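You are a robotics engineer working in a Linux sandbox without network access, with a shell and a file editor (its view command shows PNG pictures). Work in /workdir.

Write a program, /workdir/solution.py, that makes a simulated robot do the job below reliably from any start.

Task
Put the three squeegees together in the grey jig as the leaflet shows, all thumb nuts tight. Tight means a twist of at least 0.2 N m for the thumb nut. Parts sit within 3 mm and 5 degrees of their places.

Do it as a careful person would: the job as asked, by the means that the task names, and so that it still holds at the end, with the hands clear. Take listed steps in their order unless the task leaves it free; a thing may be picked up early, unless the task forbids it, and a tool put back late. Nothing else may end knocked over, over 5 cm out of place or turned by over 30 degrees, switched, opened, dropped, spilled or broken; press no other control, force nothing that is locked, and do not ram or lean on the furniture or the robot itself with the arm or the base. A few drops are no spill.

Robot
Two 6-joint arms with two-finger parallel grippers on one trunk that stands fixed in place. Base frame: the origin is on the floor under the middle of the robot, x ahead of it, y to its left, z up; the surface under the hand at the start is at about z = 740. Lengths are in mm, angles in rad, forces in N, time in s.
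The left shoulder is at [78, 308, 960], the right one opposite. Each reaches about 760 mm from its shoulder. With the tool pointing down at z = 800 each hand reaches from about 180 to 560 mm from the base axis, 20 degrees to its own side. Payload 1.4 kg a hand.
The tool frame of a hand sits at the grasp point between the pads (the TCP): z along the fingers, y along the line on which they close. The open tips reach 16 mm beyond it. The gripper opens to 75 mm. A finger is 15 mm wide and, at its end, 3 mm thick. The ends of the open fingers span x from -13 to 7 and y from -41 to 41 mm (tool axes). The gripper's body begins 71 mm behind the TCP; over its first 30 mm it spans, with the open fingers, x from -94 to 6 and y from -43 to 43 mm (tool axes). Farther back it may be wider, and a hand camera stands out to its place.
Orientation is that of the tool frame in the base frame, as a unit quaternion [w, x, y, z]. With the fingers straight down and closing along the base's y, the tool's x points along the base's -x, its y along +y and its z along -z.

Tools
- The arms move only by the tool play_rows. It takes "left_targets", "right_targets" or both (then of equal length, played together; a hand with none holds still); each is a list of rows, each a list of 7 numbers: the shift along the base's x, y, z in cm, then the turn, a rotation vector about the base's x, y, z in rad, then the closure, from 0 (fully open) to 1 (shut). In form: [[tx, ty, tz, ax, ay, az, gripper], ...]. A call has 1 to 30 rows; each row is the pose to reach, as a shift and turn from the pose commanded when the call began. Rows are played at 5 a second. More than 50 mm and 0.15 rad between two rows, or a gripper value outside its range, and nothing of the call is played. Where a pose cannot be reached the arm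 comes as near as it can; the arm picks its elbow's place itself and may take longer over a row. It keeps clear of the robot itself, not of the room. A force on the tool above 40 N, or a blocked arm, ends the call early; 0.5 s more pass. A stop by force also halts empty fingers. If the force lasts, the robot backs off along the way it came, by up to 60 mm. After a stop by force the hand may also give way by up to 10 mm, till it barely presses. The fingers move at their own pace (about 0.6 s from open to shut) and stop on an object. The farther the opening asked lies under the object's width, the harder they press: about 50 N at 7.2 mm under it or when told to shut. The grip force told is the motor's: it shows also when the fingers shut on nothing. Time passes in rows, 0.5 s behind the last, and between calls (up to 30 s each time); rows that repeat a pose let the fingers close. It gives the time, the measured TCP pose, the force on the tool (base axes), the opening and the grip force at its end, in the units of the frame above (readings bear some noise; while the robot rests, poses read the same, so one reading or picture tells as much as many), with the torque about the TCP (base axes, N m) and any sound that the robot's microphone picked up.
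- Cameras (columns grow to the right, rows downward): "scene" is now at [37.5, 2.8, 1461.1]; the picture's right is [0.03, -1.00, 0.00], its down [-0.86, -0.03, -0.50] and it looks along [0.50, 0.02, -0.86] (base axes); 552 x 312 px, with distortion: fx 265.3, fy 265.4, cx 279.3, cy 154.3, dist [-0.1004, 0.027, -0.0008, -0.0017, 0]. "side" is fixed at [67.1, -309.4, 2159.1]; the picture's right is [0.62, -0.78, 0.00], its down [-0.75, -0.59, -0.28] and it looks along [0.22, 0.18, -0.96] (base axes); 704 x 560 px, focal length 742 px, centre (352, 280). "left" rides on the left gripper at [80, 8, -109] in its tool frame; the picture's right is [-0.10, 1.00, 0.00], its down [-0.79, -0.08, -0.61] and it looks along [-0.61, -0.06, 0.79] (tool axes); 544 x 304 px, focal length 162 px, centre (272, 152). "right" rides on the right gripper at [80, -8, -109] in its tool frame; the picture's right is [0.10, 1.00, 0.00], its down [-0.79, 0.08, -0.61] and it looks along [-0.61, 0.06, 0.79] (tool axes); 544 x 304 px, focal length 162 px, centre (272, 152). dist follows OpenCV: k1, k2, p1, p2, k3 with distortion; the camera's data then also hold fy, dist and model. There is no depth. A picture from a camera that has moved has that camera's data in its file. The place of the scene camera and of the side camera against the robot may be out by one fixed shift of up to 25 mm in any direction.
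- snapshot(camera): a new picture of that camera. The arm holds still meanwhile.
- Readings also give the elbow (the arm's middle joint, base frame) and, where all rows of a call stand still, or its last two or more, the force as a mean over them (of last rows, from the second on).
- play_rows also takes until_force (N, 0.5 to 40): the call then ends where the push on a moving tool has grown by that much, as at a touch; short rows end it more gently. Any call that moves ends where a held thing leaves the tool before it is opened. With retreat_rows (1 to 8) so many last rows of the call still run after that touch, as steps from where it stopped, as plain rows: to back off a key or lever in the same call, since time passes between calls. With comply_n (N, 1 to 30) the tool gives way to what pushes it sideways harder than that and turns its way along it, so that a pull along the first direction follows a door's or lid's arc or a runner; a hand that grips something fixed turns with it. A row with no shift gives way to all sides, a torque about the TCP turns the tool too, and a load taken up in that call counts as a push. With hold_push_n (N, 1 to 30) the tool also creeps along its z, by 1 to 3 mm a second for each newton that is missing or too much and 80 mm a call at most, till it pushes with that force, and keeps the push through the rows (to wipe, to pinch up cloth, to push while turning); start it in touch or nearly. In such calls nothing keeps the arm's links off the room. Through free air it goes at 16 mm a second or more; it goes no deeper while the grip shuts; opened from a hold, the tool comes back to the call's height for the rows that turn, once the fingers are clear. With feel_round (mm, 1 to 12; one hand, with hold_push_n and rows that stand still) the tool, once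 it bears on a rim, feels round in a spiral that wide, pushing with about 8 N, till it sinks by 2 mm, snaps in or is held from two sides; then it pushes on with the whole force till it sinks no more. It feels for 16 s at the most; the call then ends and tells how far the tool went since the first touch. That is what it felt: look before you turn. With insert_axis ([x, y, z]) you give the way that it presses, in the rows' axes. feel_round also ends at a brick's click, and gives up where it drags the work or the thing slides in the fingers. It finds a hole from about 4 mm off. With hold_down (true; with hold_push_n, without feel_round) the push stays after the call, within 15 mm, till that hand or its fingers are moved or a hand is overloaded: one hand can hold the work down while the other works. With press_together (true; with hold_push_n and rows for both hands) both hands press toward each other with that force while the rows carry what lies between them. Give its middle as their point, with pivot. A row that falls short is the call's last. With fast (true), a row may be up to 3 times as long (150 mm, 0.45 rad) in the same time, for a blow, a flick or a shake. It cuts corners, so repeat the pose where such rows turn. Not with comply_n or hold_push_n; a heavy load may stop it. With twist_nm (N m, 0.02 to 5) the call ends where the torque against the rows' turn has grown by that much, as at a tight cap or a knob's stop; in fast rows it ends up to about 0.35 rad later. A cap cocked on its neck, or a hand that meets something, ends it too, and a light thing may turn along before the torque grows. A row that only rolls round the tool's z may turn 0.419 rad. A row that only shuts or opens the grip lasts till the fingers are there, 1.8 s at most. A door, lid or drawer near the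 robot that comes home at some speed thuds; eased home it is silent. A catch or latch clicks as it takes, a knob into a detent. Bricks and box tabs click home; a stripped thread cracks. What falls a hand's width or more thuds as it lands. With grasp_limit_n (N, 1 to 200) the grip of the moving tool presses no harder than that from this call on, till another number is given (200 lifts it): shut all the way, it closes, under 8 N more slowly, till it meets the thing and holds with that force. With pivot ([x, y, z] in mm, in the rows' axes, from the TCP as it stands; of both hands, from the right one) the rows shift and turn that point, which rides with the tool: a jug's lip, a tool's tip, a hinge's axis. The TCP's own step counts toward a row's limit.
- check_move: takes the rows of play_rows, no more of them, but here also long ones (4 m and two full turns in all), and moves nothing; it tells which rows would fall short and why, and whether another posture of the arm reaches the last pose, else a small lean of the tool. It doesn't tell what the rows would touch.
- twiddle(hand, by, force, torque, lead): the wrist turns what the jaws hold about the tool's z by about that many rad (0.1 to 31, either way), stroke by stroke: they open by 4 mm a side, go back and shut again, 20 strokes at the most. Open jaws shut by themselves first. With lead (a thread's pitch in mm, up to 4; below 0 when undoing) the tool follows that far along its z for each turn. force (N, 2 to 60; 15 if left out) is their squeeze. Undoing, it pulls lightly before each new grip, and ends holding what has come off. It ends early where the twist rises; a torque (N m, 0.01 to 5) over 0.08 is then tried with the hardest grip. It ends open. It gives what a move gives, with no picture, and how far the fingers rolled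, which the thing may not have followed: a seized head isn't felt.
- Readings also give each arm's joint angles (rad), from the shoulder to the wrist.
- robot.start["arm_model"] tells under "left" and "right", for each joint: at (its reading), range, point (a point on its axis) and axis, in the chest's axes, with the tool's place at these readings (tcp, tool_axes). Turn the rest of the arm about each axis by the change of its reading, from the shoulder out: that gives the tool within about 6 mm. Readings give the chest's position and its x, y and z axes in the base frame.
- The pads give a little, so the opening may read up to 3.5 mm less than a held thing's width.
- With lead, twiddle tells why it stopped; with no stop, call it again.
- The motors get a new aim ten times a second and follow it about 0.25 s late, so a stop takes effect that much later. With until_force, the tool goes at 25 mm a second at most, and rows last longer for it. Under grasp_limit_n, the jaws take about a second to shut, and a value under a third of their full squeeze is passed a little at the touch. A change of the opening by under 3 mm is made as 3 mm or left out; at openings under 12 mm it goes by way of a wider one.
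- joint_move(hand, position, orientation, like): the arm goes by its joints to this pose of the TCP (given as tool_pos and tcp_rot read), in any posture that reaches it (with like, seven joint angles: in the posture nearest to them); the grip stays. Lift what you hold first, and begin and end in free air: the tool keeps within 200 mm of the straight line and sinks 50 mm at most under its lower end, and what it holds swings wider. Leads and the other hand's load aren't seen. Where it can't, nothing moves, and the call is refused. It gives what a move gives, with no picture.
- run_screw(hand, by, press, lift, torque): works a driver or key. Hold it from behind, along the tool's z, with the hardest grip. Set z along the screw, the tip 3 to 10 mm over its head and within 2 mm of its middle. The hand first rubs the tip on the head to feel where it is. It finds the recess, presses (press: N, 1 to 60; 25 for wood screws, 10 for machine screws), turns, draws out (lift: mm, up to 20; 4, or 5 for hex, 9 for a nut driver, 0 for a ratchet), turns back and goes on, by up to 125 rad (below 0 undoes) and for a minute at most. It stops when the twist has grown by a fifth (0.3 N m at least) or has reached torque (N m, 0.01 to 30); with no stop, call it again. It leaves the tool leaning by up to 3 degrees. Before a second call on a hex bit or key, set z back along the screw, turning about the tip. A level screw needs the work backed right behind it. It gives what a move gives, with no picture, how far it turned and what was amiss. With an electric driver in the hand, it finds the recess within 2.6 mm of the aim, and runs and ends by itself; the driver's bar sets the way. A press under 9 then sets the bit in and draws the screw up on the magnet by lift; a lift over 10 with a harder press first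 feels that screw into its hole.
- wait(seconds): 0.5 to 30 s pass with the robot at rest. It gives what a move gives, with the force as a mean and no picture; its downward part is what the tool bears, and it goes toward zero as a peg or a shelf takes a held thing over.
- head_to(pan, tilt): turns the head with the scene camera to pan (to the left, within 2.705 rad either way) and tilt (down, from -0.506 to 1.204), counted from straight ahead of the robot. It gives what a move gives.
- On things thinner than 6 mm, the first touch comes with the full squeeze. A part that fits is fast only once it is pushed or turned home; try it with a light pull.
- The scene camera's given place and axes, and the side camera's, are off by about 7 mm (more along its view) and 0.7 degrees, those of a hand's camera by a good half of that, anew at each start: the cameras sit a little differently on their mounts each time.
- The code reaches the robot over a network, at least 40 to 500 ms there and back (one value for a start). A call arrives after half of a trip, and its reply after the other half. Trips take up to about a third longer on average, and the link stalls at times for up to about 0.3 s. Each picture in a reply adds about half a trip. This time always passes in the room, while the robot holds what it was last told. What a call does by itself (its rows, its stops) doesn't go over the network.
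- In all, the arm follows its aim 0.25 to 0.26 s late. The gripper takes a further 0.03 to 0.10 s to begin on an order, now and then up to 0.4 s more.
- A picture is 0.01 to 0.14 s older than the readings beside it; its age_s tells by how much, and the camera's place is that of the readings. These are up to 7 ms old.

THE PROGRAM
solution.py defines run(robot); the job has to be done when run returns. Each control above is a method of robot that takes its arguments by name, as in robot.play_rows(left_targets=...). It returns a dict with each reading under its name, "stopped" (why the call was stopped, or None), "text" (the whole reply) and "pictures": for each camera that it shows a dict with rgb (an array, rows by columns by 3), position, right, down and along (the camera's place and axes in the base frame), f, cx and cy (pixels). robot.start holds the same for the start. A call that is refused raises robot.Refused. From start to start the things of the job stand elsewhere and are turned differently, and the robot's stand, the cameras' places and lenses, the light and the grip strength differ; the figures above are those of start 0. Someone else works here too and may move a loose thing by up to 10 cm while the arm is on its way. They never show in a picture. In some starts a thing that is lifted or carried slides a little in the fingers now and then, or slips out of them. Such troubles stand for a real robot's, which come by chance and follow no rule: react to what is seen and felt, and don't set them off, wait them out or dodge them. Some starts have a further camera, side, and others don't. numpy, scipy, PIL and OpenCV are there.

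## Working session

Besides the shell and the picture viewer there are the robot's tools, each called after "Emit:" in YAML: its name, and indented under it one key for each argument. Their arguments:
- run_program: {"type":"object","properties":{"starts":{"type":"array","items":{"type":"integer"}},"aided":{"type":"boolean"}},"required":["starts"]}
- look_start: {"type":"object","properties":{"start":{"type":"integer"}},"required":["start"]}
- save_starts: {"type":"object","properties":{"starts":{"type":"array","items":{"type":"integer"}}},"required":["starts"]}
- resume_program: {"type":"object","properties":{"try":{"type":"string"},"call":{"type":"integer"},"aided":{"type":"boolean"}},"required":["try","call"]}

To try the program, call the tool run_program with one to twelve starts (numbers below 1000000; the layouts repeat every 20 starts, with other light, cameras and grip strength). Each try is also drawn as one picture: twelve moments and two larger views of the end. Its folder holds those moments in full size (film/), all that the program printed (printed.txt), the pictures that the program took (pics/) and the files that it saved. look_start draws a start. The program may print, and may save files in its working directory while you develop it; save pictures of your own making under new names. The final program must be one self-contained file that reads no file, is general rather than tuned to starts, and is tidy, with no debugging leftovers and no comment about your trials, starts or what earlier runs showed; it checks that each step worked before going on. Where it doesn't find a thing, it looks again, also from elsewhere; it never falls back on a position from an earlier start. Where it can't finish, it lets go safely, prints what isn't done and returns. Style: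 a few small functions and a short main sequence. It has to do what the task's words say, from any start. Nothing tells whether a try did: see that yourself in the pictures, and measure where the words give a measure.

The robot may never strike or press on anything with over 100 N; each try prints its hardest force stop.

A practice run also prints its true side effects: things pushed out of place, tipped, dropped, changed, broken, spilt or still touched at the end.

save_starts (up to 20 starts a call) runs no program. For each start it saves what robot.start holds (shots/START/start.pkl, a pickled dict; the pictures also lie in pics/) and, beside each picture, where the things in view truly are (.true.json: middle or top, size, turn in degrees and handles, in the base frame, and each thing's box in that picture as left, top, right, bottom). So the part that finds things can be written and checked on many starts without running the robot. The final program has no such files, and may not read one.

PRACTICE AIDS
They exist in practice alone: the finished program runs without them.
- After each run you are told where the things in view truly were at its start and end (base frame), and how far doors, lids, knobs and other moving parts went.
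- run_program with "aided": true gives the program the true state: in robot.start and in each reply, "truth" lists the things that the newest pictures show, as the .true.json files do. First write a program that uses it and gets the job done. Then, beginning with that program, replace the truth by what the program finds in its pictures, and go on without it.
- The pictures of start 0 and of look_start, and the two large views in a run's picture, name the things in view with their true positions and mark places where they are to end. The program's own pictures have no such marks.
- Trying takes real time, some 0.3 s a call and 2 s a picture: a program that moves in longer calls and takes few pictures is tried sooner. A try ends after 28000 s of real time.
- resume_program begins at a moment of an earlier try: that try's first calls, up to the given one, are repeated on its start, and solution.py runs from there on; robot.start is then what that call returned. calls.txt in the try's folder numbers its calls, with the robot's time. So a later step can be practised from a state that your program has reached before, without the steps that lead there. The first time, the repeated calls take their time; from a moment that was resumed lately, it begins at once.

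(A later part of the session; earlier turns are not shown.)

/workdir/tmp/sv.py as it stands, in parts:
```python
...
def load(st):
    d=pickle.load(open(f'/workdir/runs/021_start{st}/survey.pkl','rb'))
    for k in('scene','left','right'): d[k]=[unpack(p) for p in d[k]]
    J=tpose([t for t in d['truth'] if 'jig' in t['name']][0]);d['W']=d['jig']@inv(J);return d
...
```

Emit:
run_program:
  starts: [501,502,503,505,506,507,508,509,512,515,517,518]

```text
start 501: the program ran to its end; ended at 2578 s after 1260 calls; force stops 0; side effects: none; picture: runs/046_start501/film.png
truly, at the start (base frame, mm): squeegee jig middle [450.0, 50.0, 752.0], turned -90.0 degrees; long squeegee handle middle [576.0, 360.0, 766.0], turned -95.0 degrees; orange squeegee rubber middle [587.0, -223.0, 760.0], turned -87.0 degrees; long clamp bar middle [384.0, -235.0, 759.0], turned -87.0 degrees; medium squeegee handle middle [489.0, 367.0, 766.0], turned -95.0 degrees; green squeegee rubber middle [519.0, -227.0, 760.0], turned -87.0 degrees; medium clamp bar middle [334.0, -238.0, 759.0], turned -87.0 degrees; short squeegee handle middle [402.0, 375.0, 766.0], turned -95.0 degrees; blue squeegee rubber middle [451.0, -231.0, 760.0], turned -87.0 degrees; short clamp bar middle [284.0, -241.0, 759.0], turned -87.0 degrees; thumb nut middle [367.0, 484.0, 757.0], turned 55.0 degrees; thumb nut middle [332.0, 377.0, 757.0], turned -73.0 degrees; thumb nut middle [495.0, 478.0, 757.0], turned -47.0 degrees; thumb nut middle [293.0, 330.0, 757.0], turned 109.0 degrees; thumb nut middle [396.0, 257.0, 757.0], turned 120.0 degrees; thumb nut middle [347.0, 246.0, 752.0], turned 173.0 degrees
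truly, at the end (base frame, mm): squeegee jig middle [419.0, 50.0, 752.0], turned -90.0 degrees; long squeegee handle middle [519.0, 50.0, 773.0], turned -91.0 degrees; orange squeegee rubber middle [495.0, 49.0, 768.0], turned -91.0 degrees; long clamp bar middle [504.0, 50.0, 774.0], turned -91.0 degrees; medium squeegee handle middle [424.0, 51.0, 773.0], turned -91.0 degrees; green squeegee rubber middle [400.0, 51.0, 768.0], turned -91.0 degrees; medium clamp bar middle [409.0, 50.0, 774.0], turned -91.0 degrees; short squeegee handle middle [329.0, 51.0, 773.0], turned -91.0 degrees; blue squeegee rubber middle [305.0, 51.0, 768.0], turned -91.0 degrees; short clamp bar middle [314.0, 50.0, 774.0], turned -91.0 degrees; thumb nut middle [503.0, -20.0, 785.0], turned -3.0 degrees; thumb nut middle [409.0, 101.0, 785.0], turned -119.0 degrees; thumb nut middle [504.0, 120.0, 785.0], turned -77.0 degrees; thumb nut middle [313.0, 21.0, 785.0], turned 43.0 degrees; thumb nut middle [314.0, 81.0, 785.0], turned 54.0 degrees; thumb nut middle [408.0, 1.0, 785.0], turned 10.0 degrees
real 3966 cpu 201

start 502: the program ran to its end; ended at 2316 s after 1137 calls; force stops 0; side effects: none; picture: runs/046_start502/film.png
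truly, at the start (base frame, mm): squeegee jig middle [400.0, 100.0, 752.0], turned -90.0 degrees; long squeegee handle middle [579.0, 451.0, 766.0], turned 95.0 degrees; orange squeegee rubber middle [533.0, -181.0, 760.0], turned -90.0 degrees; long clamp bar middle [330.0, -183.0, 759.0], turned -90.0 degrees; medium squeegee handle middle [463.0, 424.0, 766.0], turned -98.0 degrees; green squeegee rubber middle [465.0, -182.0, 760.0], turned -90.0 degrees; medium clamp bar middle [280.0, -183.0, 759.0], turned -90.0 degrees; short squeegee handle middle [372.0, 432.0, 766.0], turned 97.0 degrees; blue squeegee rubber middle [397.0, -182.0, 760.0], turned -90.0 degrees; short clamp bar middle [230.0, -184.0, 759.0], turned -90.0 degrees; thumb nut middle [473.0, 288.0, 757.0], turned -94.0 degrees; thumb nut middle [232.0, 328.0, 757.0], turned 39.0 degrees; thumb nut middle [375.0, 348.0, 757.0], turned 149.0 degrees; thumb nut middle [363.0, 516.0, 757.0], turned -178.0 degrees; thumb nut middle [203.0, 273.0, 753.0], turned -84.0 degrees; thumb nut middle [301.0, 288.0, 757.0], turned -85.0 degrees
truly, at the end (base frame, mm): squeegee jig middle [376.0, 95.0, 752.0], turned -91.0 degrees; long squeegee handle middle [476.0, 92.0, 773.0], turned -92.0 degrees; orange squeegee rubber middle [453.0, 92.0, 768.0], turned -91.0 degrees; long clamp bar middle [462.0, 92.0, 774.0], turned -91.0 degrees; medium squeegee handle middle [381.0, 94.0, 773.0], turned -92.0 degrees; green squeegee rubber middle [358.0, 95.0, 768.0], turned -92.0 degrees; medium clamp bar middle [367.0, 94.0, 774.0], turned -92.0 degrees; short squeegee handle middle [286.0, 97.0, 773.0], turned -92.0 degrees; blue squeegee rubber middle [263.0, 98.0, 768.0], turned -92.0 degrees; short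 clamp bar middle [272.0, 98.0, 774.0], turned -92.0 degrees; thumb nut middle [463.0, 162.0, 785.0], turned -123.0 degrees; thumb nut middle [272.0, 128.0, 785.0], turned -8.0 degrees; thumb nut middle [365.0, 45.0, 785.0], turned 97.0 degrees; thumb nut middle [270.0, 68.0, 785.0], turned 70.0 degrees; thumb nut middle [459.0, 22.0, 785.0], turned -179.0 degrees; thumb nut middle [368.0, 145.0, 785.0], turned -131.0 degrees
real 3676 cpu 176

start 503: the program ran to its end; ended at 2866 s after 1311 calls; force stops 0; side effects: none; picture: runs/046_start503/film.png
truly, at the start (base frame, mm): squeegee jig middle [500.0, 100.0, 752.0], turned -90.0 degrees; long squeegee handle middle [662.0, 469.0, 766.0], turned -90.0 degrees; orange squeegee rubber middle [633.0, -184.0, 760.0], turned -91.0 degrees; long clamp bar middle [431.0, -179.0, 759.0], turned -91.0 degrees; medium squeegee handle middle [542.0, 388.0, 766.0], turned -91.0 degrees; green squeegee rubber middle [565.0, -183.0, 760.0], turned -91.0 degrees; medium clamp bar middle [381.0, -178.0, 759.0], turned -91.0 degrees; short squeegee handle middle [455.0, 389.0, 766.0], turned -91.0 degrees; blue squeegee rubber middle [497.0, -181.0, 760.0], turned -91.0 degrees; short clamp bar middle [331.0, -177.0, 759.0], turned -91.0 degrees; thumb nut middle [307.0, 465.0, 753.0], turned -91.0 degrees; thumb nut middle [421.0, 287.0, 757.0], turned -28.0 degrees; thumb nut middle [584.0, 520.0, 752.0], turned -178.0 degrees; thumb nut middle [505.0, 511.0, 757.0], turned -25.0 degrees; thumb nut middle [421.0, 511.0, 757.0], turned 80.0 degrees; thumb nut middle [336.0, 332.0, 757.0], turned -81.0 degrees
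truly, at the end (base frame, mm): squeegee jig middle [475.0, 103.0, 752.0], turned -91.0 degrees; long squeegee handle middle [574.0, 101.0, 773.0], turned -91.0 degrees; orange squeegee rubber middle [551.0, 101.0, 768.0], turned -92.0 degrees; long clamp bar middle [560.0, 102.0, 774.0], turned -91.0 degrees; medium squeegee handle middle [479.0, 103.0, 773.0], turned -92.0 degrees; green squeegee rubber middle [455.0, 104.0, 768.0], turned -91.0 degrees; medium clamp bar middle [465.0, 103.0, 774.0], turned -92.0 degrees; short squeegee handle middle [384.0, 106.0, 773.0], turned -92.0 degrees; blue squeegee rubber middle [360.0, 107.0, 768.0], turned -92.0 degrees; short clamp bar middle [369.0, 106.0, 774.0], turned -91.0 degrees; thumb nut middle [557.0, 31.0, 785.0], turned 175.0 degrees; thumb nut middle [463.0, 53.0, 785.0], turned -76.0 degrees; thumb nut middle [561.0, 171.0, 785.0], turned 57.0 degrees; thumb nut middle [466.0, 153.0, 785.0], turned -143.0 degrees; thumb nut middle [370.0, 136.0, 785.0], turned 17.0 degrees; thumb nut middle [368.0, 76.0, 785.0], turned -145.0 degrees
real 4317 cpu 213

start 505: the program ran to its end; ended at 2386 s after 1321 calls; force stops 0; side effects: none; picture: runs/046_start505/film.png
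truly, at the start (base frame, mm): squeegee jig middle [456.0, 110.0, 752.0], turned 92.0 degrees; long squeegee handle middle [638.0, 404.0, 766.0], turned -89.0 degrees; orange squeegee rubber middle [630.0, -183.0, 760.0], turned -90.0 degrees; long clamp bar middle [427.0, -184.0, 759.0], turned -90.0 degrees; medium squeegee handle middle [551.0, 402.0, 766.0], turned -89.0 degrees; green squeegee rubber middle [562.0, -183.0, 760.0], turned -90.0 degrees; medium clamp bar middle [377.0, -184.0, 759.0], turned -90.0 degrees; short squeegee handle middle [414.0, 418.0, 766.0], turned 89.0 degrees; blue squeegee rubber middle [494.0, -184.0, 760.0], turned -90.0 degrees; short clamp bar middle [327.0, -184.0, 759.0], turned -90.0 degrees; thumb nut middle [486.0, 308.0, 757.0], turned 151.0 degrees; thumb nut middle [567.0, 520.0, 757.0], turned -57.0 degrees; thumb nut middle [349.0, 358.0, 757.0], turned 26.0 degrees; thumb nut middle [342.0, 512.0, 757.0], turned -114.0 degrees; thumb nut middle [328.0, 458.0, 757.0], turned 17.0 degrees; thumb nut middle [444.0, 539.0, 753.0], turned 179.0 degrees
truly, at the end (base frame, mm): squeegee jig middle [429.0, 101.0, 752.0], turned 77.0 degrees; long squeegee handle middle [332.0, 123.0, 773.0], turned 77.0 degrees; orange squeegee rubber middle [354.0, 117.0, 768.0], turned 77.0 degrees; long clamp bar middle [346.0, 120.0, 774.0], turned -103.0 degrees; medium squeegee handle middle [424.0, 103.0, 773.0], turned 77.0 degrees; green squeegee rubber middle [447.0, 97.0, 768.0], turned 77.0 degrees; medium clamp bar middle [438.0, 99.0, 774.0], turned -103.0 degrees; short squeegee handle middle [516.0, 81.0, 773.0], turned 77.0 degrees; blue squeegee rubber middle [539.0, 76.0, 768.0], turned 78.0 degrees; short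 clamp bar middle [532.0, 77.0, 774.0], turned -103.0 degrees; thumb nut middle [330.0, 52.0, 785.0], turned 52.0 degrees; thumb nut middle [427.0, 51.0, 785.0], turned -155.0 degrees; thumb nut middle [449.0, 148.0, 785.0], turned -51.0 degrees; thumb nut middle [538.0, 107.0, 785.0], turned 174.0 degrees; thumb nut middle [524.0, 49.0, 785.0], turned -100.0 degrees; thumb nut middle [362.0, 188.0, 785.0], turned 155.0 degrees
real 3762 cpu 193

start 506: the program ran to its end; ended at 2468 s after 1130 calls; force stops 0; side effects: none; picture: runs/046_start506/film.png
truly, at the start (base frame, mm): squeegee jig middle [450.0, 0.0, 752.0], turned -90.0 degrees; long squeegee handle middle [580.0, 327.0, 766.0], turned -85.0 degrees; orange squeegee rubber middle [586.0, -311.0, 760.0], turned -96.0 degrees; long clamp bar middle [384.0, -291.0, 759.0], turned -96.0 degrees; medium squeegee handle middle [493.0, 320.0, 766.0], turned -85.0 degrees; green squeegee rubber middle [518.0, -305.0, 760.0], turned -96.0 degrees; medium clamp bar middle [334.0, -287.0, 759.0], turned -96.0 degrees; short squeegee handle middle [407.0, 312.0, 766.0], turned -85.0 degrees; blue squeegee rubber middle [451.0, -298.0, 760.0], turned -96.0 degrees; short clamp bar middle [284.0, -282.0, 759.0], turned -96.0 degrees; thumb nut middle [348.0, 256.0, 757.0], turned 67.0 degrees; thumb nut middle [434.0, 432.0, 757.0], turned -122.0 degrees; thumb nut middle [272.0, 301.0, 757.0], turned -32.0 degrees; thumb nut middle [353.0, 429.0, 757.0], turned -59.0 degrees; thumb nut middle [387.0, 388.0, 757.0], turned 3.0 degrees; thumb nut middle [516.0, 182.0, 753.0], turned 4.0 degrees
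truly, at the end (base frame, mm): squeegee jig middle [377.0, 3.0, 752.0], turned -88.0 degrees; long squeegee handle middle [477.0, 7.0, 773.0], turned -88.0 degrees; orange squeegee rubber middle [454.0, 7.0, 768.0], turned -88.0 degrees; long clamp bar middle [463.0, 6.0, 774.0], turned -88.0 degrees; medium squeegee handle middle [382.0, 4.0, 773.0], turned -88.0 degrees; green squeegee rubber middle [359.0, 3.0, 768.0], turned -88.0 degrees; medium clamp bar middle [368.0, 3.0, 774.0], turned -88.0 degrees; short squeegee handle middle [287.0, 0.0, 773.0], turned -89.0 degrees; blue squeegee rubber middle [264.0, -1.0, 768.0], turned -89.0 degrees; short clamp bar middle [273.0, -1.0, 774.0], turned -89.0 degrees; thumb nut middle [368.0, -46.0, 785.0], turned -36.0 degrees; thumb nut middle [366.0, 53.0, 785.0], turned 156.0 degrees; thumb nut middle [271.0, 30.0, 785.0], turned -96.0 degrees; thumb nut middle [273.0, -30.0, 785.0], turned -139.0 degrees; thumb nut middle [460.0, 77.0, 785.0], turned -98.0 degrees; thumb nut middle [516.0, 182.0, 753.0], turned 4.0 degrees
Giving up: the long squeegee's right nut cannot be taken where it lies
NOT DONE 22
real 3672 cpu 344

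start 507: the program ran to its end; ended at 2306 s after 1205 calls; force stops 0; side effects: none; picture: runs/046_start507/film.png
truly, at the start (base frame, mm): squeegee jig middle [500.0, 0.0, 752.0], turned -90.0 degrees; long squeegee handle middle [631.0, 351.0, 766.0], turned 88.0 degrees; orange squeegee rubber middle [638.0, -290.0, 760.0], turned -86.0 degrees; long clamp bar middle [435.0, -304.0, 759.0], turned -86.0 degrees; medium squeegee handle middle [603.0, 191.0, 766.0], turned -170.0 degrees; green squeegee rubber middle [570.0, -294.0, 760.0], turned -86.0 degrees; medium clamp bar middle [386.0, -308.0, 759.0], turned -86.0 degrees; short squeegee handle middle [461.0, 295.0, 766.0], turned -90.0 degrees; blue squeegee rubber middle [502.0, -299.0, 760.0], turned -86.0 degrees; short clamp bar middle [336.0, -311.0, 759.0], turned -86.0 degrees; thumb nut middle [561.0, 354.0, 757.0], turned 31.0 degrees; thumb nut middle [465.0, 406.0, 757.0], turned -1.0 degrees; thumb nut middle [332.0, 432.0, 749.0], turned 65.0 degrees; thumb nut middle [487.0, 183.0, 757.0], turned 25.0 degrees; thumb nut middle [437.0, 200.0, 757.0], turned 15.0 degrees; thumb nut middle [373.0, 261.0, 757.0], turned 58.0 degrees
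truly, at the end (base frame, mm): squeegee jig middle [474.0, -4.0, 752.0], turned -91.0 degrees; long squeegee handle middle [574.0, -5.0, 773.0], turned -91.0 degrees; orange squeegee rubber middle [550.0, -5.0, 768.0], turned -91.0 degrees; long clamp bar middle [559.0, -5.0, 774.0], turned 89.0 degrees; medium squeegee handle middle [478.0, -4.0, 773.0], turned -91.0 degrees; green squeegee rubber middle [455.0, -3.0, 768.0], turned -91.0 degrees; medium clamp bar middle [464.0, -4.0, 774.0], turned 89.0 degrees; short squeegee handle middle [383.0, -3.0, 773.0], turned -91.0 degrees; blue squeegee rubber middle [360.0, -3.0, 768.0], turned -91.0 degrees; short clamp bar middle [369.0, -2.0, 774.0], turned 89.0 degrees; thumb nut middle [557.0, -74.0, 785.0], turned -59.0 degrees; thumb nut middle [369.0, 28.0, 785.0], turned -85.0 degrees; thumb nut middle [463.0, -53.0, 785.0], turned 2.0 degrees; thumb nut middle [368.0, -32.0, 785.0], turned -43.0 degrees; thumb nut middle [560.0, 66.0, 785.0], turned 9.0 degrees; thumb nut middle [464.0, 47.0, 785.0], turned 13.0 degrees
real 3617 cpu 169

start 508: the program ran to its end; ended at 2413 s after 1158 calls; force stops 0; side effects: none; picture: runs/046_start508/film.png
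truly, at the start (base frame, mm): squeegee jig middle [450.0, -50.0, 752.0], turned -90.0 degrees; long squeegee handle middle [584.0, 249.0, 766.0], turned -90.0 degrees; orange squeegee rubber middle [598.0, -363.0, 760.0], turned -91.0 degrees; long clamp bar middle [395.0, -361.0, 759.0], turned -91.0 degrees; medium squeegee handle middle [494.0, 355.0, 766.0], turned 99.0 degrees; green squeegee rubber middle [530.0, -363.0, 760.0], turned -91.0 degrees; medium clamp bar middle [345.0, -361.0, 759.0], turned -91.0 degrees; short squeegee handle middle [410.0, 248.0, 766.0], turned -90.0 degrees; blue squeegee rubber middle [462.0, -362.0, 760.0], turned -91.0 degrees; short clamp bar middle [295.0, -361.0, 759.0], turned -91.0 degrees; thumb nut middle [290.0, 113.0, 750.0], turned -122.0 degrees; thumb nut middle [314.0, 380.0, 752.0], turned -32.0 degrees; thumb nut middle [292.0, 323.0, 757.0], turned -83.0 degrees; thumb nut middle [499.0, 140.0, 757.0], turned -19.0 degrees; thumb nut middle [301.0, 261.0, 757.0], turned 105.0 degrees; thumb nut middle [339.0, 184.0, 757.0], turned -57.0 degrees
truly, at the end (base frame, mm): squeegee jig middle [422.0, -50.0, 752.0], turned -89.0 degrees; long squeegee handle middle [522.0, -48.0, 773.0], turned -90.0 degrees; orange squeegee rubber middle [499.0, -49.0, 768.0], turned -90.0 degrees; long clamp bar middle [508.0, -48.0, 774.0], turned 90.0 degrees; medium squeegee handle middle [427.0, -49.0, 773.0], turned -90.0 degrees; green squeegee rubber middle [404.0, -50.0, 768.0], turned -90.0 degrees; medium clamp bar middle [413.0, -50.0, 774.0], turned 90.0 degrees; short squeegee handle middle [332.0, -51.0, 773.0], turned -89.0 degrees; blue squeegee rubber middle [309.0, -51.0, 768.0], turned -89.0 degrees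; short clamp bar middle [318.0, -52.0, 774.0], turned 91.0 degrees; thumb nut middle [507.0, -118.0, 785.0], turned -127.0 degrees; thumb nut middle [507.0, 22.0, 785.0], turned 158.0 degrees; thumb nut middle [412.0, 1.0, 785.0], turned -151.0 degrees; thumb nut middle [412.0, -99.0, 785.0], turned -67.0 degrees; thumb nut middle [316.0, -21.0, 785.0], turned 43.0 degrees; thumb nut middle [317.0, -81.0, 785.0], turned -122.0 degrees
real 3822 cpu 166

start 509: the program ran to its end; ended at 2631 s after 1397 calls; force stops 0; side effects: none; picture: runs/046_start509/film.png
truly, at the start (base frame, mm): squeegee jig middle [400.0, 0.0, 752.0], turned -90.0 degrees; long squeegee handle middle [548.0, 328.0, 766.0], turned -87.0 degrees; orange squeegee rubber middle [544.0, -301.0, 760.0], turned -90.0 degrees; long clamp bar middle [341.0, -301.0, 759.0], turned -90.0 degrees; medium squeegee handle middle [448.0, 299.0, 766.0], turned -87.0 degrees; green squeegee rubber middle [476.0, -301.0, 760.0], turned -90.0 degrees; medium clamp bar middle [291.0, -301.0, 759.0], turned -90.0 degrees; short squeegee handle middle [361.0, 294.0, 766.0], turned -87.0 degrees; blue squeegee rubber middle [408.0, -301.0, 760.0], turned -90.0 degrees; short clamp bar middle [241.0, -301.0, 759.0], turned -90.0 degrees; thumb nut middle [308.0, 209.0, 757.0], turned -73.0 degrees; thumb nut middle [209.0, 402.0, 751.0], turned -26.0 degrees; thumb nut middle [407.0, 432.0, 750.0], turned 36.0 degrees; thumb nut middle [389.0, 209.0, 757.0], turned -154.0 degrees; thumb nut middle [209.0, 330.0, 753.0], turned -86.0 degrees; thumb nut middle [221.0, 216.0, 752.0], turned -24.0 degrees
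truly, at the end (base frame, mm): squeegee jig middle [377.0, -4.0, 752.0], turned -92.0 degrees; long squeegee handle middle [477.0, -8.0, 773.0], turned -92.0 degrees; orange squeegee rubber middle [454.0, -8.0, 768.0], turned -92.0 degrees; long clamp bar middle [462.0, -8.0, 774.0], turned 88.0 degrees; medium squeegee handle middle [382.0, -4.0, 773.0], turned -92.0 degrees; green squeegee rubber middle [358.0, -3.0, 768.0], turned -93.0 degrees; medium clamp bar middle [367.0, -4.0, 774.0], turned 87.0 degrees; short squeegee handle middle [287.0, -2.0, 773.0], turned -92.0 degrees; blue squeegee rubber middle [264.0, -2.0, 768.0], turned -92.0 degrees; short clamp bar middle [272.0, -2.0, 774.0], turned 87.0 degrees; thumb nut middle [273.0, 29.0, 785.0], turned -119.0 degrees; thumb nut middle [465.0, 63.0, 785.0], turned -25.0 degrees; thumb nut middle [365.0, -54.0, 785.0], turned 117.0 degrees; thumb nut middle [271.0, -31.0, 785.0], turned 159.0 degrees; thumb nut middle [369.0, 46.0, 785.0], turned 25.0 degrees; thumb nut middle [221.0, 216.0, 752.0], turned -24.0 degrees
Giving up: the long squeegee's right nut is not where it was
NOT DONE 22
real 3885 cpu 386

start 512: the program ran to its end; ended at 2556 s after 1265 calls; force stops 0; side effects: none; picture: runs/046_start512/film.png
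truly, at the start (base frame, mm): squeegee jig middle [450.0, 100.0, 752.0], turned -90.0 degrees; long squeegee handle middle [578.0, 464.0, 766.0], turned -92.0 degrees; orange squeegee rubber middle [598.0, -226.0, 760.0], turned -91.0 degrees; long clamp bar middle [395.0, -223.0, 759.0], turned -91.0 degrees; medium squeegee handle middle [498.0, 395.0, 766.0], turned -90.0 degrees; green squeegee rubber middle [530.0, -225.0, 760.0], turned -91.0 degrees; medium clamp bar middle [345.0, -222.0, 759.0], turned -91.0 degrees; short squeegee handle middle [411.0, 395.0, 766.0], turned -90.0 degrees; blue squeegee rubber middle [462.0, -224.0, 760.0], turned -91.0 degrees; short clamp bar middle [295.0, -221.0, 759.0], turned -91.0 degrees; thumb nut middle [356.0, 506.0, 757.0], turned 118.0 degrees; thumb nut middle [260.0, 303.0, 753.0], turned 87.0 degrees; thumb nut middle [344.0, 365.0, 757.0], turned 27.0 degrees; thumb nut middle [287.0, 349.0, 757.0], turned -62.0 degrees; thumb nut middle [481.0, 513.0, 757.0], turned -71.0 degrees; thumb nut middle [571.0, 250.0, 753.0], turned 1.0 degrees
truly, at the end (base frame, mm): squeegee jig middle [421.0, 98.0, 752.0], turned -90.0 degrees; long squeegee handle middle [520.0, 97.0, 773.0], turned -91.0 degrees; orange squeegee rubber middle [497.0, 97.0, 768.0], turned -91.0 degrees; long clamp bar middle [506.0, 97.0, 774.0], turned -91.0 degrees; medium squeegee handle middle [425.0, 98.0, 773.0], turned -91.0 degrees; green squeegee rubber middle [402.0, 99.0, 768.0], turned -91.0 degrees; medium clamp bar middle [411.0, 98.0, 774.0], turned -91.0 degrees; short squeegee handle middle [330.0, 99.0, 773.0], turned -91.0 degrees; blue squeegee rubber middle [307.0, 99.0, 768.0], turned -91.0 degrees; short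 clamp bar middle [316.0, 98.0, 774.0], turned -91.0 degrees; thumb nut middle [315.0, 69.0, 785.0], turned 13.0 degrees; thumb nut middle [316.0, 129.0, 785.0], turned -155.0 degrees; thumb nut middle [506.0, 167.0, 785.0], turned -22.0 degrees; thumb nut middle [411.0, 148.0, 785.0], turned -129.0 degrees; thumb nut middle [410.0, 48.0, 785.0], turned -144.0 degrees; thumb nut middle [504.0, 27.0, 785.0], turned -155.0 degrees
real 3917 cpu 237

start 515: the program ran to its end; ended at 2654 s after 1353 calls; force stops 0; side effects: none; picture: runs/046_start515/film.png
truly, at the start (base frame, mm): squeegee jig middle [500.0, 0.0, 752.0], turned -90.0 degrees; long squeegee handle middle [636.0, 373.0, 766.0], turned -103.0 degrees; orange squeegee rubber middle [629.0, -309.0, 760.0], turned -91.0 degrees; long clamp bar middle [426.0, -307.0, 759.0], turned -91.0 degrees; medium squeegee handle middle [534.0, 291.0, 766.0], turned -94.0 degrees; green squeegee rubber middle [561.0, -308.0, 760.0], turned -91.0 degrees; medium clamp bar middle [376.0, -306.0, 759.0], turned -91.0 degrees; short squeegee handle middle [447.0, 297.0, 766.0], turned -94.0 degrees; blue squeegee rubber middle [493.0, -307.0, 760.0], turned -91.0 degrees; short clamp bar middle [326.0, -306.0, 759.0], turned -91.0 degrees; thumb nut middle [446.0, 377.0, 757.0], turned -164.0 degrees; thumb nut middle [346.0, 416.0, 757.0], turned -84.0 degrees; thumb nut middle [312.0, 214.0, 757.0], turned 20.0 degrees; thumb nut middle [645.0, 180.0, 757.0], turned 141.0 degrees; thumb nut middle [379.0, 168.0, 752.0], turned -33.0 degrees; thumb nut middle [595.0, 148.0, 753.0], turned -5.0 degrees
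truly, at the end (base frame, mm): squeegee jig middle [473.0, 5.0, 752.0], turned -90.0 degrees; long squeegee handle middle [573.0, 5.0, 773.0], turned -90.0 degrees; orange squeegee rubber middle [549.0, 4.0, 768.0], turned -90.0 degrees; long clamp bar middle [557.0, 4.0, 774.0], turned 90.0 degrees; medium squeegee handle middle [478.0, 5.0, 773.0], turned -90.0 degrees; green squeegee rubber middle [455.0, 4.0, 768.0], turned -90.0 degrees; medium clamp bar middle [463.0, 4.0, 774.0], turned 90.0 degrees; short squeegee handle middle [383.0, 5.0, 773.0], turned -90.0 degrees; blue squeegee rubber middle [360.0, 4.0, 768.0], turned -90.0 degrees; short clamp bar middle [369.0, 4.0, 774.0], turned 90.0 degrees; thumb nut middle [558.0, 75.0, 785.0], turned -176.0 degrees; thumb nut middle [368.0, -25.0, 785.0], turned -173.0 degrees; thumb nut middle [368.0, 35.0, 785.0], turned -26.0 degrees; thumb nut middle [463.0, 55.0, 785.0], turned 116.0 degrees; thumb nut middle [463.0, -45.0, 785.0], turned -127.0 degrees; thumb nut middle [558.0, -65.0, 785.0], turned -156.0 degrees
real 4009 cpu 213

start 517: the program ran to its end; ended at 2908 s after 1515 calls; force stops 0; side effects: none; picture: runs/046_start517/film.png
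truly, at the start (base frame, mm): squeegee jig middle [500.0, 0.0, 752.0], turned -90.0 degrees; long squeegee handle middle [665.0, 333.0, 766.0], turned 127.0 degrees; orange squeegee rubber middle [651.0, -297.0, 760.0], turned -88.0 degrees; long clamp bar middle [448.0, -303.0, 759.0], turned -88.0 degrees; medium squeegee handle middle [536.0, 290.0, 766.0], turned -89.0 degrees; green squeegee rubber middle [583.0, -299.0, 760.0], turned -88.0 degrees; medium clamp bar middle [398.0, -305.0, 759.0], turned -88.0 degrees; short squeegee handle middle [449.0, 289.0, 766.0], turned -89.0 degrees; blue squeegee rubber middle [515.0, -301.0, 760.0], turned -88.0 degrees; short clamp bar middle [348.0, -307.0, 759.0], turned -88.0 degrees; thumb nut middle [382.0, 302.0, 757.0], turned 94.0 degrees; thumb nut middle [325.0, 260.0, 757.0], turned 50.0 degrees; thumb nut middle [365.0, 425.0, 753.0], turned 4.0 degrees; thumb nut middle [380.0, 212.0, 757.0], turned 171.0 degrees; thumb nut middle [476.0, 170.0, 757.0], turned -73.0 degrees; thumb nut middle [337.0, 163.0, 757.0], turned 86.0 degrees
truly, at the end (base frame, mm): squeegee jig middle [473.0, 3.0, 752.0], turned -91.0 degrees; long squeegee handle middle [573.0, 2.0, 773.0], turned -91.0 degrees; orange squeegee rubber middle [549.0, 1.0, 768.0], turned -91.0 degrees; long clamp bar middle [558.0, 1.0, 774.0], turned -91.0 degrees; medium squeegee handle middle [478.0, 3.0, 773.0], turned -91.0 degrees; green squeegee rubber middle [454.0, 3.0, 768.0], turned -91.0 degrees; medium clamp bar middle [463.0, 3.0, 774.0], turned -91.0 degrees; short squeegee handle middle [383.0, 4.0, 773.0], turned -91.0 degrees; blue squeegee rubber middle [360.0, 4.0, 768.0], turned -91.0 degrees; short clamp bar middle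 [368.0, 4.0, 774.0], turned 88.0 degrees; thumb nut middle [462.0, -46.0, 785.0], turned -14.0 degrees; thumb nut middle [463.0, 54.0, 785.0], turned 24.0 degrees; thumb nut middle [557.0, -68.0, 785.0], turned 140.0 degrees; thumb nut middle [558.0, 72.0, 785.0], turned 105.0 degrees; thumb nut middle [367.0, -25.0, 785.0], turned -121.0 degrees; thumb nut middle [369.0, 35.0, 785.0], turned 40.0 degrees
real 4356 cpu 233

start 518: the program ran to its end; ended at 2226 s after 1195 calls; force stops 0; side effects: none; picture: runs/046_start518/film.png
truly, at the start (base frame, mm): squeegee jig middle [450.0, -50.0, 752.0], turned -90.0 degrees; long squeegee handle middle [639.0, 297.0, 763.0], turned 93.0 degrees; orange squeegee rubber middle [584.0, -338.0, 760.0], turned -93.0 degrees; long clamp bar middle [382.0, -327.0, 759.0], turned -93.0 degrees; medium squeegee handle middle [498.0, 245.0, 766.0], turned -90.0 degrees; green squeegee rubber middle [516.0, -334.0, 760.0], turned -93.0 degrees; medium clamp bar middle [332.0, -324.0, 759.0], turned -93.0 degrees; short squeegee handle middle [411.0, 245.0, 766.0], turned -90.0 degrees; blue squeegee rubber middle [448.0, -331.0, 760.0], turned -93.0 degrees; short clamp bar middle [282.0, -322.0, 759.0], turned -93.0 degrees; thumb nut middle [477.0, 356.0, 757.0], turned -171.0 degrees; thumb nut middle [430.0, 328.0, 757.0], turned 71.0 degrees; thumb nut middle [266.0, 202.0, 752.0], turned 149.0 degrees; thumb nut middle [376.0, 361.0, 757.0], turned -8.0 degrees; thumb nut middle [297.0, 315.0, 757.0], turned -172.0 degrees; thumb nut middle [314.0, 390.0, 753.0], turned 180.0 degrees
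truly, at the end (base frame, mm): squeegee jig middle [423.0, -52.0, 752.0], turned -90.0 degrees; long squeegee handle middle [523.0, -52.0, 773.0], turned -90.0 degrees; orange squeegee rubber middle [500.0, -51.0, 768.0], turned -90.0 degrees; long clamp bar middle [509.0, -52.0, 774.0], turned 90.0 degrees; medium squeegee handle middle [428.0, -52.0, 773.0], turned -90.0 degrees; green squeegee rubber middle [405.0, -53.0, 768.0], turned -90.0 degrees; medium clamp bar middle [414.0, -53.0, 774.0], turned 90.0 degrees; short squeegee handle middle [333.0, -52.0, 773.0], turned -91.0 degrees; blue squeegee rubber middle [309.0, -52.0, 768.0], turned -91.0 degrees; short clamp bar middle [318.0, -52.0, 774.0], turned 90.0 degrees; thumb nut middle [508.0, 18.0, 785.0], turned -175.0 degrees; thumb nut middle [413.0, -102.0, 785.0], turned 5.0 degrees; thumb nut middle [508.0, -122.0, 785.0], turned -85.0 degrees; thumb nut middle [318.0, -22.0, 785.0], turned -94.0 degrees; thumb nut middle [318.0, -82.0, 785.0], turned 97.0 degrees; thumb nut middle [413.0, -2.0, 785.0], turned 73.0 degrees
real 3647 cpu 176
```

```bash
cd /workdir; python3 tmp/rep.py 046 | cut -c1-150; for s in 506 509; do ck=$(grep CHECKPOINT runs/046_start$s/log.txt | tail -1); awk -v c="$ck" '$0==c{f=1} f' runs/046_start$s/log.txt | head -24 | cut -c1-200; done
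```

```text
046_start501 steps 33 stopovers 0 pulls 0 hops 0 last: withdraw
    [707 place medium left nut] STOP 727 stopped in row 9 (left hand): the held thing left the tool; the co
    [707 place medium left nut] stopped in row 9 (left hand): the held thing left the tool; the commanded pose is now the measured one
    [840 place medium right nut] the medium squeegee's right nut is not where it was
046_start502 steps 31 stopovers 0 pulls 0 hops 0 last: withdraw
    [353 place short bar] TEXT  right hand : row  (row : the arm would meet the robot's body; short b
    [722 place medium right nut] STOP 728 stopped in row 14 (left hand): the arm was blocked (arm near the r
    [722 place medium right nut] stopped in row 14 (left hand): the arm was blocked (arm near the robot's body); the commanded pose is now the measure
    [722 place medium right nut] TEXT  left hand : row  (row : the arm would meet the robot's body; short by
    [722 place medium right nut] STOP 753 stopped in row 1 (left hand): the held thing left the tool; the co
    [722 place medium right nut] stopped in row 1 (left hand): the held thing left the tool; the commanded pose is now the measured one
046_start503 steps 36 stopovers 0 pulls 0 hops 0 last: withdraw
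    [73 fetch_jig] STOP 99 stopped in row 1 (left hand): the held thing left the tool; the com
    [73 fetch_jig] stopped in row 1 (left hand): the held thing left the tool; the commanded pose is now the measured one
046_start505 steps 37 stopovers 0 pulls 0 hops 0 last: withdraw
046_start506 steps 40 stopovers 0 pulls 0 hops 0 last: withdraw
046_start507 steps 32 stopovers 0 pulls 0 hops 0 last: withdraw
046_start508 steps 31 stopovers 0 pulls 0 hops 0 last: withdraw
046_start509 steps 44 stopovers 0 pulls 0 hops 0 last: withdraw
    [228 place medium rubber] STOP 242 stopped in row 3 (right hand): the held thing left the tool; the c
    [228 place medium rubber] stopped in row 3 (right hand): the held thing left the tool; the commanded pose is now the measured one
    [633 place medium left nut] TEXT  left hand : row  (row : the arm would meet the robot's body; short by
    [798 place medium right nut] STOP 838 stopped in row 1 (left hand): the held thing left the tool; the co
    [798 place medium right nut] stopped in row 1 (left hand): the held thing left the tool; the commanded pose is now the measured one
    [949 place long left nut] TEXT  left hand : row  (row : the arm would meet the robot's body; short by
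    [1107 place long right nut] the long squeegee's right nut is not where it was
046_start512 steps 37 stopovers 0 pulls 0 hops 0 last: withdraw
    [156 place long handle] STOP 179 stopped in row 4 (left hand): the held thing left the tool; the co
    [156 place long handle] stopped in row 4 (left hand): the held thing left the tool; the commanded pose is now the measured one
    [156 place long handle] a place is out of the left arm's reach
    [269 place medium rubber] STOP 285 stopped in row 5 (right hand): the held thing left the tool; the c
    [269 place medium rubber] stopped in row 5 (right hand): the held thing left the tool; the commanded pose is now the measured one
    [487 place short left nut] the short squeegee's left nut is not where it was
046_start515 steps 35 stopovers 0 pulls 0 hops 0 last: withdraw
046_start517 steps 41 stopovers 0 pulls 0 hops 0 last: withdraw
    [73 fetch_jig] STOP 105 stopped in row 1 (left hand): the held thing left the tool; the co
    [73 fetch_jig] stopped in row 1 (left hand): the held thing left the tool; the commanded pose is now the measured one
    [137 place medium handle] STOP 153 stopped in row 3 (left hand): the held thing left the tool; the co
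    [137 place medium handle] stopped in row 3 (left hand): the held thing left the tool; the commanded pose is now the measured one
    [182 place long handle] the fingers do not get down to the long handle
    [766 place short right nut] STOP 788 stopped in row 3 (left hand): the held thing left the tool; the co
    [766 place short right nut] stopped in row 3 (left hand): the held thing left the tool; the commanded pose is now the measured one
    [766 place short right nut] the short squeegee's right nut is not where it was
046_start518 steps 32 stopovers 0 pulls 0 hops 0 last: withdraw
CHECKPOINT 975
== place long squeegee's right nut t 1989.3
jig (390.9 -13.6 740.0 y-88.0 t0.0 0.0) 0.72
  beyond 5.5
  spotted (528.0 164.0 749.0 y0.0 t0.0 0.0)
   ~982 examine long squeegee's right nut 0.2 [0.3 10.7 5.6 | 61.9 73.7 -61.9] (528.3 174.7 754.6 y-80.0 t0.0 90.0)
   ~984 examine long squeegee's right nut 0.15 [0.3 10.7 5.6 | 61.9 73.7 -61.9] (528.3 174.7 754.6 y-80.0 t0.0 90.0)
TROUBLE the long squeegee's right nut cannot be taken where it lies
== place long squeegee's right nut t 2019.7
jig (390.9 -13.6 740.0 y-88.0 t0.0 0.0) 0.72
  beyond 5.5
  spotted (528.0 164.0 749.0 y0.0 t0.0 0.0)
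   ~993 examine long squeegee's right nut 0.2 [0.2 11.1 6.6 | 69.3 69.3 -69.3] (528.2 175.1 755.6 y-90.0 t0.0 90.0)
   ~995 examine long squeegee's right nut 0.15 [0.2 11.1 6.6 | 69.3 69.3 -69.3] (528.2 175.1 755.6 y-90.0 t0.0 90.0)
TROUBLE the long squeegee's right nut cannot be taken where it lies
== place long squeegee's right nut t 2054.4
jig (390.9 -13.6 740.0 y-88.0 t0.0 0.0) 0.72
  beyond 5.5
  spotted (528.0 164.0 749.0 y0.0 t0.0 0.0)
   ~1004 examine long squeegee's right nut 0.21 [0.9 10.9 6.2 | 69.3 69.3 -69.3] (528.9 174.9 755.2 y-90.0 t0.0 90.0)
   ~1006 examine long squeegee's right nut 0.14 [0.9 10.9 6.2 | 69.3 69.3 -69.3] (528.9 174.9 755.2 y-90.0 t0.0 90.0)
TROUBLE the long squeegee's right nut cannot be taken where it lies
== place long squeegee's right nut t 2089.3
jig (390.9 -13.6 740.0 y-88.0 t0.0 0.0) 0.72
CHECKPOINT 1107
== place long squeegee's right nut t 2046.7
jig (392.8 2.3 740.0 y-91.1 t-0.0 0.0) 0.78
  beyond 3.9
  spotted (234.0 220.0 749.0 y0.0 t0.0 0.0)
   ~1118 examine long squeegee's right nut 0.23 [3.9 5.4 1.3 | 85.6 7.5 -148.2] (237.9 225.4 750.3 y-170.0 t-0.0 60.0)
   ~1120 examine long squeegee's right nut 0.28 [3.9 5.4 1.3 | 85.6 7.5 -148.2] (237.9 225.4 750.3 y-170.0 t-0.0 60.0)
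 plan long squeegee's right nut left 26 (227.2 223.5 763.9 y10.0 t0.0 5.0) (309.0 222.0 752.3 y-20.0 t-0.0 -30.0) (306.6 222.9 769.5 y-20.0 t0.0 35.0) 1.22
   ~1125 pick long squeegee's right nut 0.61 [0.2 -0.5 3.7 | 0.1 -0.0 -0.0] 
   settled 2 [0.04 0.91 0.75]
   ~1128 pick long squeegee's right nut 0.0 [0.0 0.0 0.0 | -0.0 -0.0 0.0] 
TROUBLE the long squeegee's right nut is not where it was
== place long squeegee's right nut t 2090.9
jig (392.7 2.4 740.0 y-91.1 t-0.0 0.0) 0.78
  beyond 3.9
  spotted (234.0 220.0 749.0 y0.0 t0.0 0.0)
   ~1139 examine long squeegee's right nut 0.22 [3.6 5.4 1.7 | 85.6 7.5 -148.2] (237.6 225.4 750.7 y-170.0 t-0.0 60.0)
   ~1141 examine long squeegee's right nut 0.26 [3.6 5.4 1.7 | 85.6 7.5 -148.2] (237.6 225.4 750.7 y-170.0 t-0.0 60.0)
 plan long squeegee's right nut left 26 (227.1 221.8 764.2 y3.7 t13.0 5.7) (309.0 222.0 752.3 y-20.0 t-0.0 -30.0) (306.6 222.9 769.5 y-20.0 t0.0 35.0) 2.69
   ~1146 pick long squeegee's right nut 0.52 [-2.1 -0.7 -1.4 | -0.1 -0.0 0.0] 
   settled 1 [-0.17 -0.71 -0.35]
   ~1148 pick long squeegee's right nut 0.2 [17.5 3.1 5.6 | 0.0 -0.0 0.0] 
TROUBLE the long squeegee's right nut is not where it was
== place long squeegee's right nut t 2133.3
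```

```bash
cd /workdir && python3 tmp/sh.py 046_start509 1125 1128 1146 1148 k=1.6 c=4 r=130 && cp tmp/m.png tmp/m1.png && python3 tmp/sh.py 046_start506 982 984 k=1.6 c=4 r=130 && python3 -c "
import cv2,numpy as np
I=[cv2.imread('/workdir/tmp/%s.png'%n) for n in('m1','m')];W=max(i.shape[1] for i in I)
cv2.imwrite('/workdir/tmp/m.png',np.vstack([cv2.copyMakeBorder(i,0,0,0,W-i.shape[1],0) for i in I]))"; grep -h "meet the robot" runs/04[456]*/log.txt | cut -c1-9,65-200; python3 - <<'E'
import pickle,glob,numpy as np
np.set_printoptions(precision=2,suppress=True,linewidth=200)
for d in sorted(glob.glob('/workdir/runs/046*'))+['/workdir/runs/044_start409']:
    st=pickle.load(open(sorted(glob.glob(d+'/state_*'))[0],'rb'));print(d[-3:],st['arms'][0][0][:3],st['arms'][1][0][:3],st['arms'][0][0][3:12]*57.3)
E
```

```text
4
4
TEXT 383 n: row 13 (row 13: the arm would meet the robot's body; short by 3.0 mm and 0.14 rad)
TEXT 388 n: row 11 (row 11: the arm would meet the robot's body; short by 15.0 mm and 0.0 rad)
TEXT 401 n: row 12 (row 12: the arm would meet the robot's body; short by 1.0 mm and 0.07 rad)
TEXT 406 n: row 13 (row 13: the arm would meet the robot's body; short by 10.0 mm and 0.052 rad)
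TEXT 419 n: row 12 (row 12: the arm would meet the robot's body; short by 1.0 mm and 0.087 rad)
TEXT 424 n: row 19 (row 19: the arm would meet the robot's body; short by 7.0 mm and 0.0 rad)
TEXT 437 n: row 12 (row 12: the arm would meet the robot's body; short by 2.0 mm and 0.14 rad)
TEXT 442 n: row 18 (row 18: the arm would meet the robot's body; short by 4.0 mm and 0.0 rad)
TEXT 455 n: row 12 (row 12: the arm would meet the robot's body; short by 2.0 mm and 0.122 rad)
TEXT 460 n: row 17 (row 17: the arm would meet the robot's body; short by 7.0 mm and 0.052 rad)
TEXT 473 n: row 12 (row 12: the arm would meet the robot's body; short by 1.0 mm and 0.052 rad)
TEXT 478 n: row 11 (row 11: the arm would meet the robot's body; short by 5.0 mm and 0.035 rad)
TEXT 491 n: row 12 (row 12: the arm would meet the robot's body; short by 2.0 mm and 0.14 rad)
TEXT 496 n: row 14 (row 14: the arm would meet the robot's body; short by 15.0 mm and 0.07 rad)
TEXT 509 n: row 12 (row 12: the arm would meet the robot's body; short by 2.0 mm and 0.087 rad)
TEXT 514 n: row 19 (row 19: the arm would meet the robot's body; short by 12.0 mm and 0.0 rad)
TEXT 516 n: row 3 (row 3: the arm would meet the robot's body; short by 6.0 mm and 0.087 rad)
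TEXT 519 n: row 1 (row 1: the arm would meet the robot's body; short by 28.0 mm and 0.14 rad)
TEXT 522 n: row 1 (row 1: the arm would meet the robot's body; short by 30.0 mm and 0.14 rad)
TEXT 524 n: row 13 (row 13: the arm would meet the robot's body; short by 1.0 mm and 0.087 rad)
TEXT 525 n: row 1 (row 1: the arm would meet the robot's body; short by 3.0 mm and 0.07 rad)
TEXT 550 n: row 1 (row 1: the arm would meet the robot's body; short by 5.0 mm and 0.0 rad)
TEXT 552 n: row 1 (row 1: the arm would meet the robot's body; short by 5.0 mm and 0.122 rad)
TEXT 555 n: row 1 (row 1: the arm would meet the robot's body; short by 30.0 mm and 0.07 rad)
TEXT 557 n: row 3 (row 3: the arm would meet the robot's body; short by 1.0 mm and 0.105 rad)
TEXT 384 n: row 13 (row 13: the arm would meet the robot's body; short by 3.0 mm and 0.157 rad)
TEXT 902 n: row 15 (row 15: the arm would meet the robot's body; short by 1.0 mm and 0.07 rad)
TEXT 904 n: row 2 (row 2: the arm would meet the robot's body; short by 7.0 mm and 0.14 rad)
TEXT 907 n: row 1 (row 1: the arm would meet the robot's body; short by 21.0 mm and 0.07 rad)
TEXT 362 an: row 15 (row 15: the arm would meet the robot's body; short by 10.0 mm and 0.0 rad)
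TEXT 734 n: row 13 (row 13: the arm would meet the robot's body; short by 7.0 mm and 0.052 rad)
TEXT 641 n: row 17 (row 17: the arm would meet the robot's body; short by 1.0 mm and 0.052 rad)
TEXT 957 n: row 12 (row 12: the arm would meet the robot's body; short by 1.0 mm and 0.105 rad)
501 [-22.54  -0.28   3.87] [-20.41   8.92   2.84] [ 0.13 -0.69 -0.16  0.37  0.83  0.43 -1.06  1.53 -1.45]
502 [-14.71  -5.65   0.65] [ 7.66 -1.91  1.15] [ 0.   -0.05 -0.03  0.07 -0.2   0.03 -3.11  2.3  -1.03]
503 [-25.82  -6.36   4.92] [ 9.01 -4.37  2.18] [ 0.17 -0.02 -0.23  0.52  0.1   0.43 -3.99  1.35 -1.08]
505 [10.64  8.18  2.48] [-10.49   9.84   2.07] [ 0.06 -0.25  0.02 -0.06  0.27  0.92  2.12  0.98  0.02]
506 [  4.47 -18.64   2.81] [ 16.37 -13.16   1.  ] [ 0.43 -0.05 -0.06  0.14  0.01  0.18 -2.32  0.58 -1.4 ]
507 [ -1.81 -14.74   2.36] [ 16.87 -15.08   2.06] [ 0.67 -0.12  0.32 -0.76  0.36 -0.1   0.04 -1.51  6.5 ]
508 [ 7.17 16.46  7.02] [13.6  19.03  0.31] [ 0.61 -0.11 -0.2   0.45  0.3   0.66 -0.92  1.52  1.4 ]
509 [15.98  6.37  1.48] [11.62  1.41  2.86] [ 0.49 -0.1   0.29 -0.69  0.23  0.1   0.98 -1.12  2.59]
512 [-3.68  1.01  0.49] [-15.71   6.52   2.83] [ 0.24 -0.23 -0.21  0.48  0.45  0.48  3.44  1.75  0.22]
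515 [-11.33 -11.     1.53] [-29.24 -16.89   5.15] [ 0.31 -0.11  0.01 -0.01  0.35  0.07  1.55  0.77 -0.33]
517 [ 4.98 -2.02  3.37] [-3.8   4.83  3.85] [ 0.43 -0.33 -0.28  0.65  0.51  0.39 -0.42  1.29 -2.04]
518 [10.49 19.98  3.18] [-1.54 20.47  0.59] [ 0.81 -0.44 -0.22  0.49  0.34  0.5   0.24 -0.11  0.73]
409 [  4.2  -11.42   2.24] [ -7.61 -13.79   1.69] [ 0.69 -0.    0.12 -0.26 -0.    0.42  0.7  -1.09  2.24]
```

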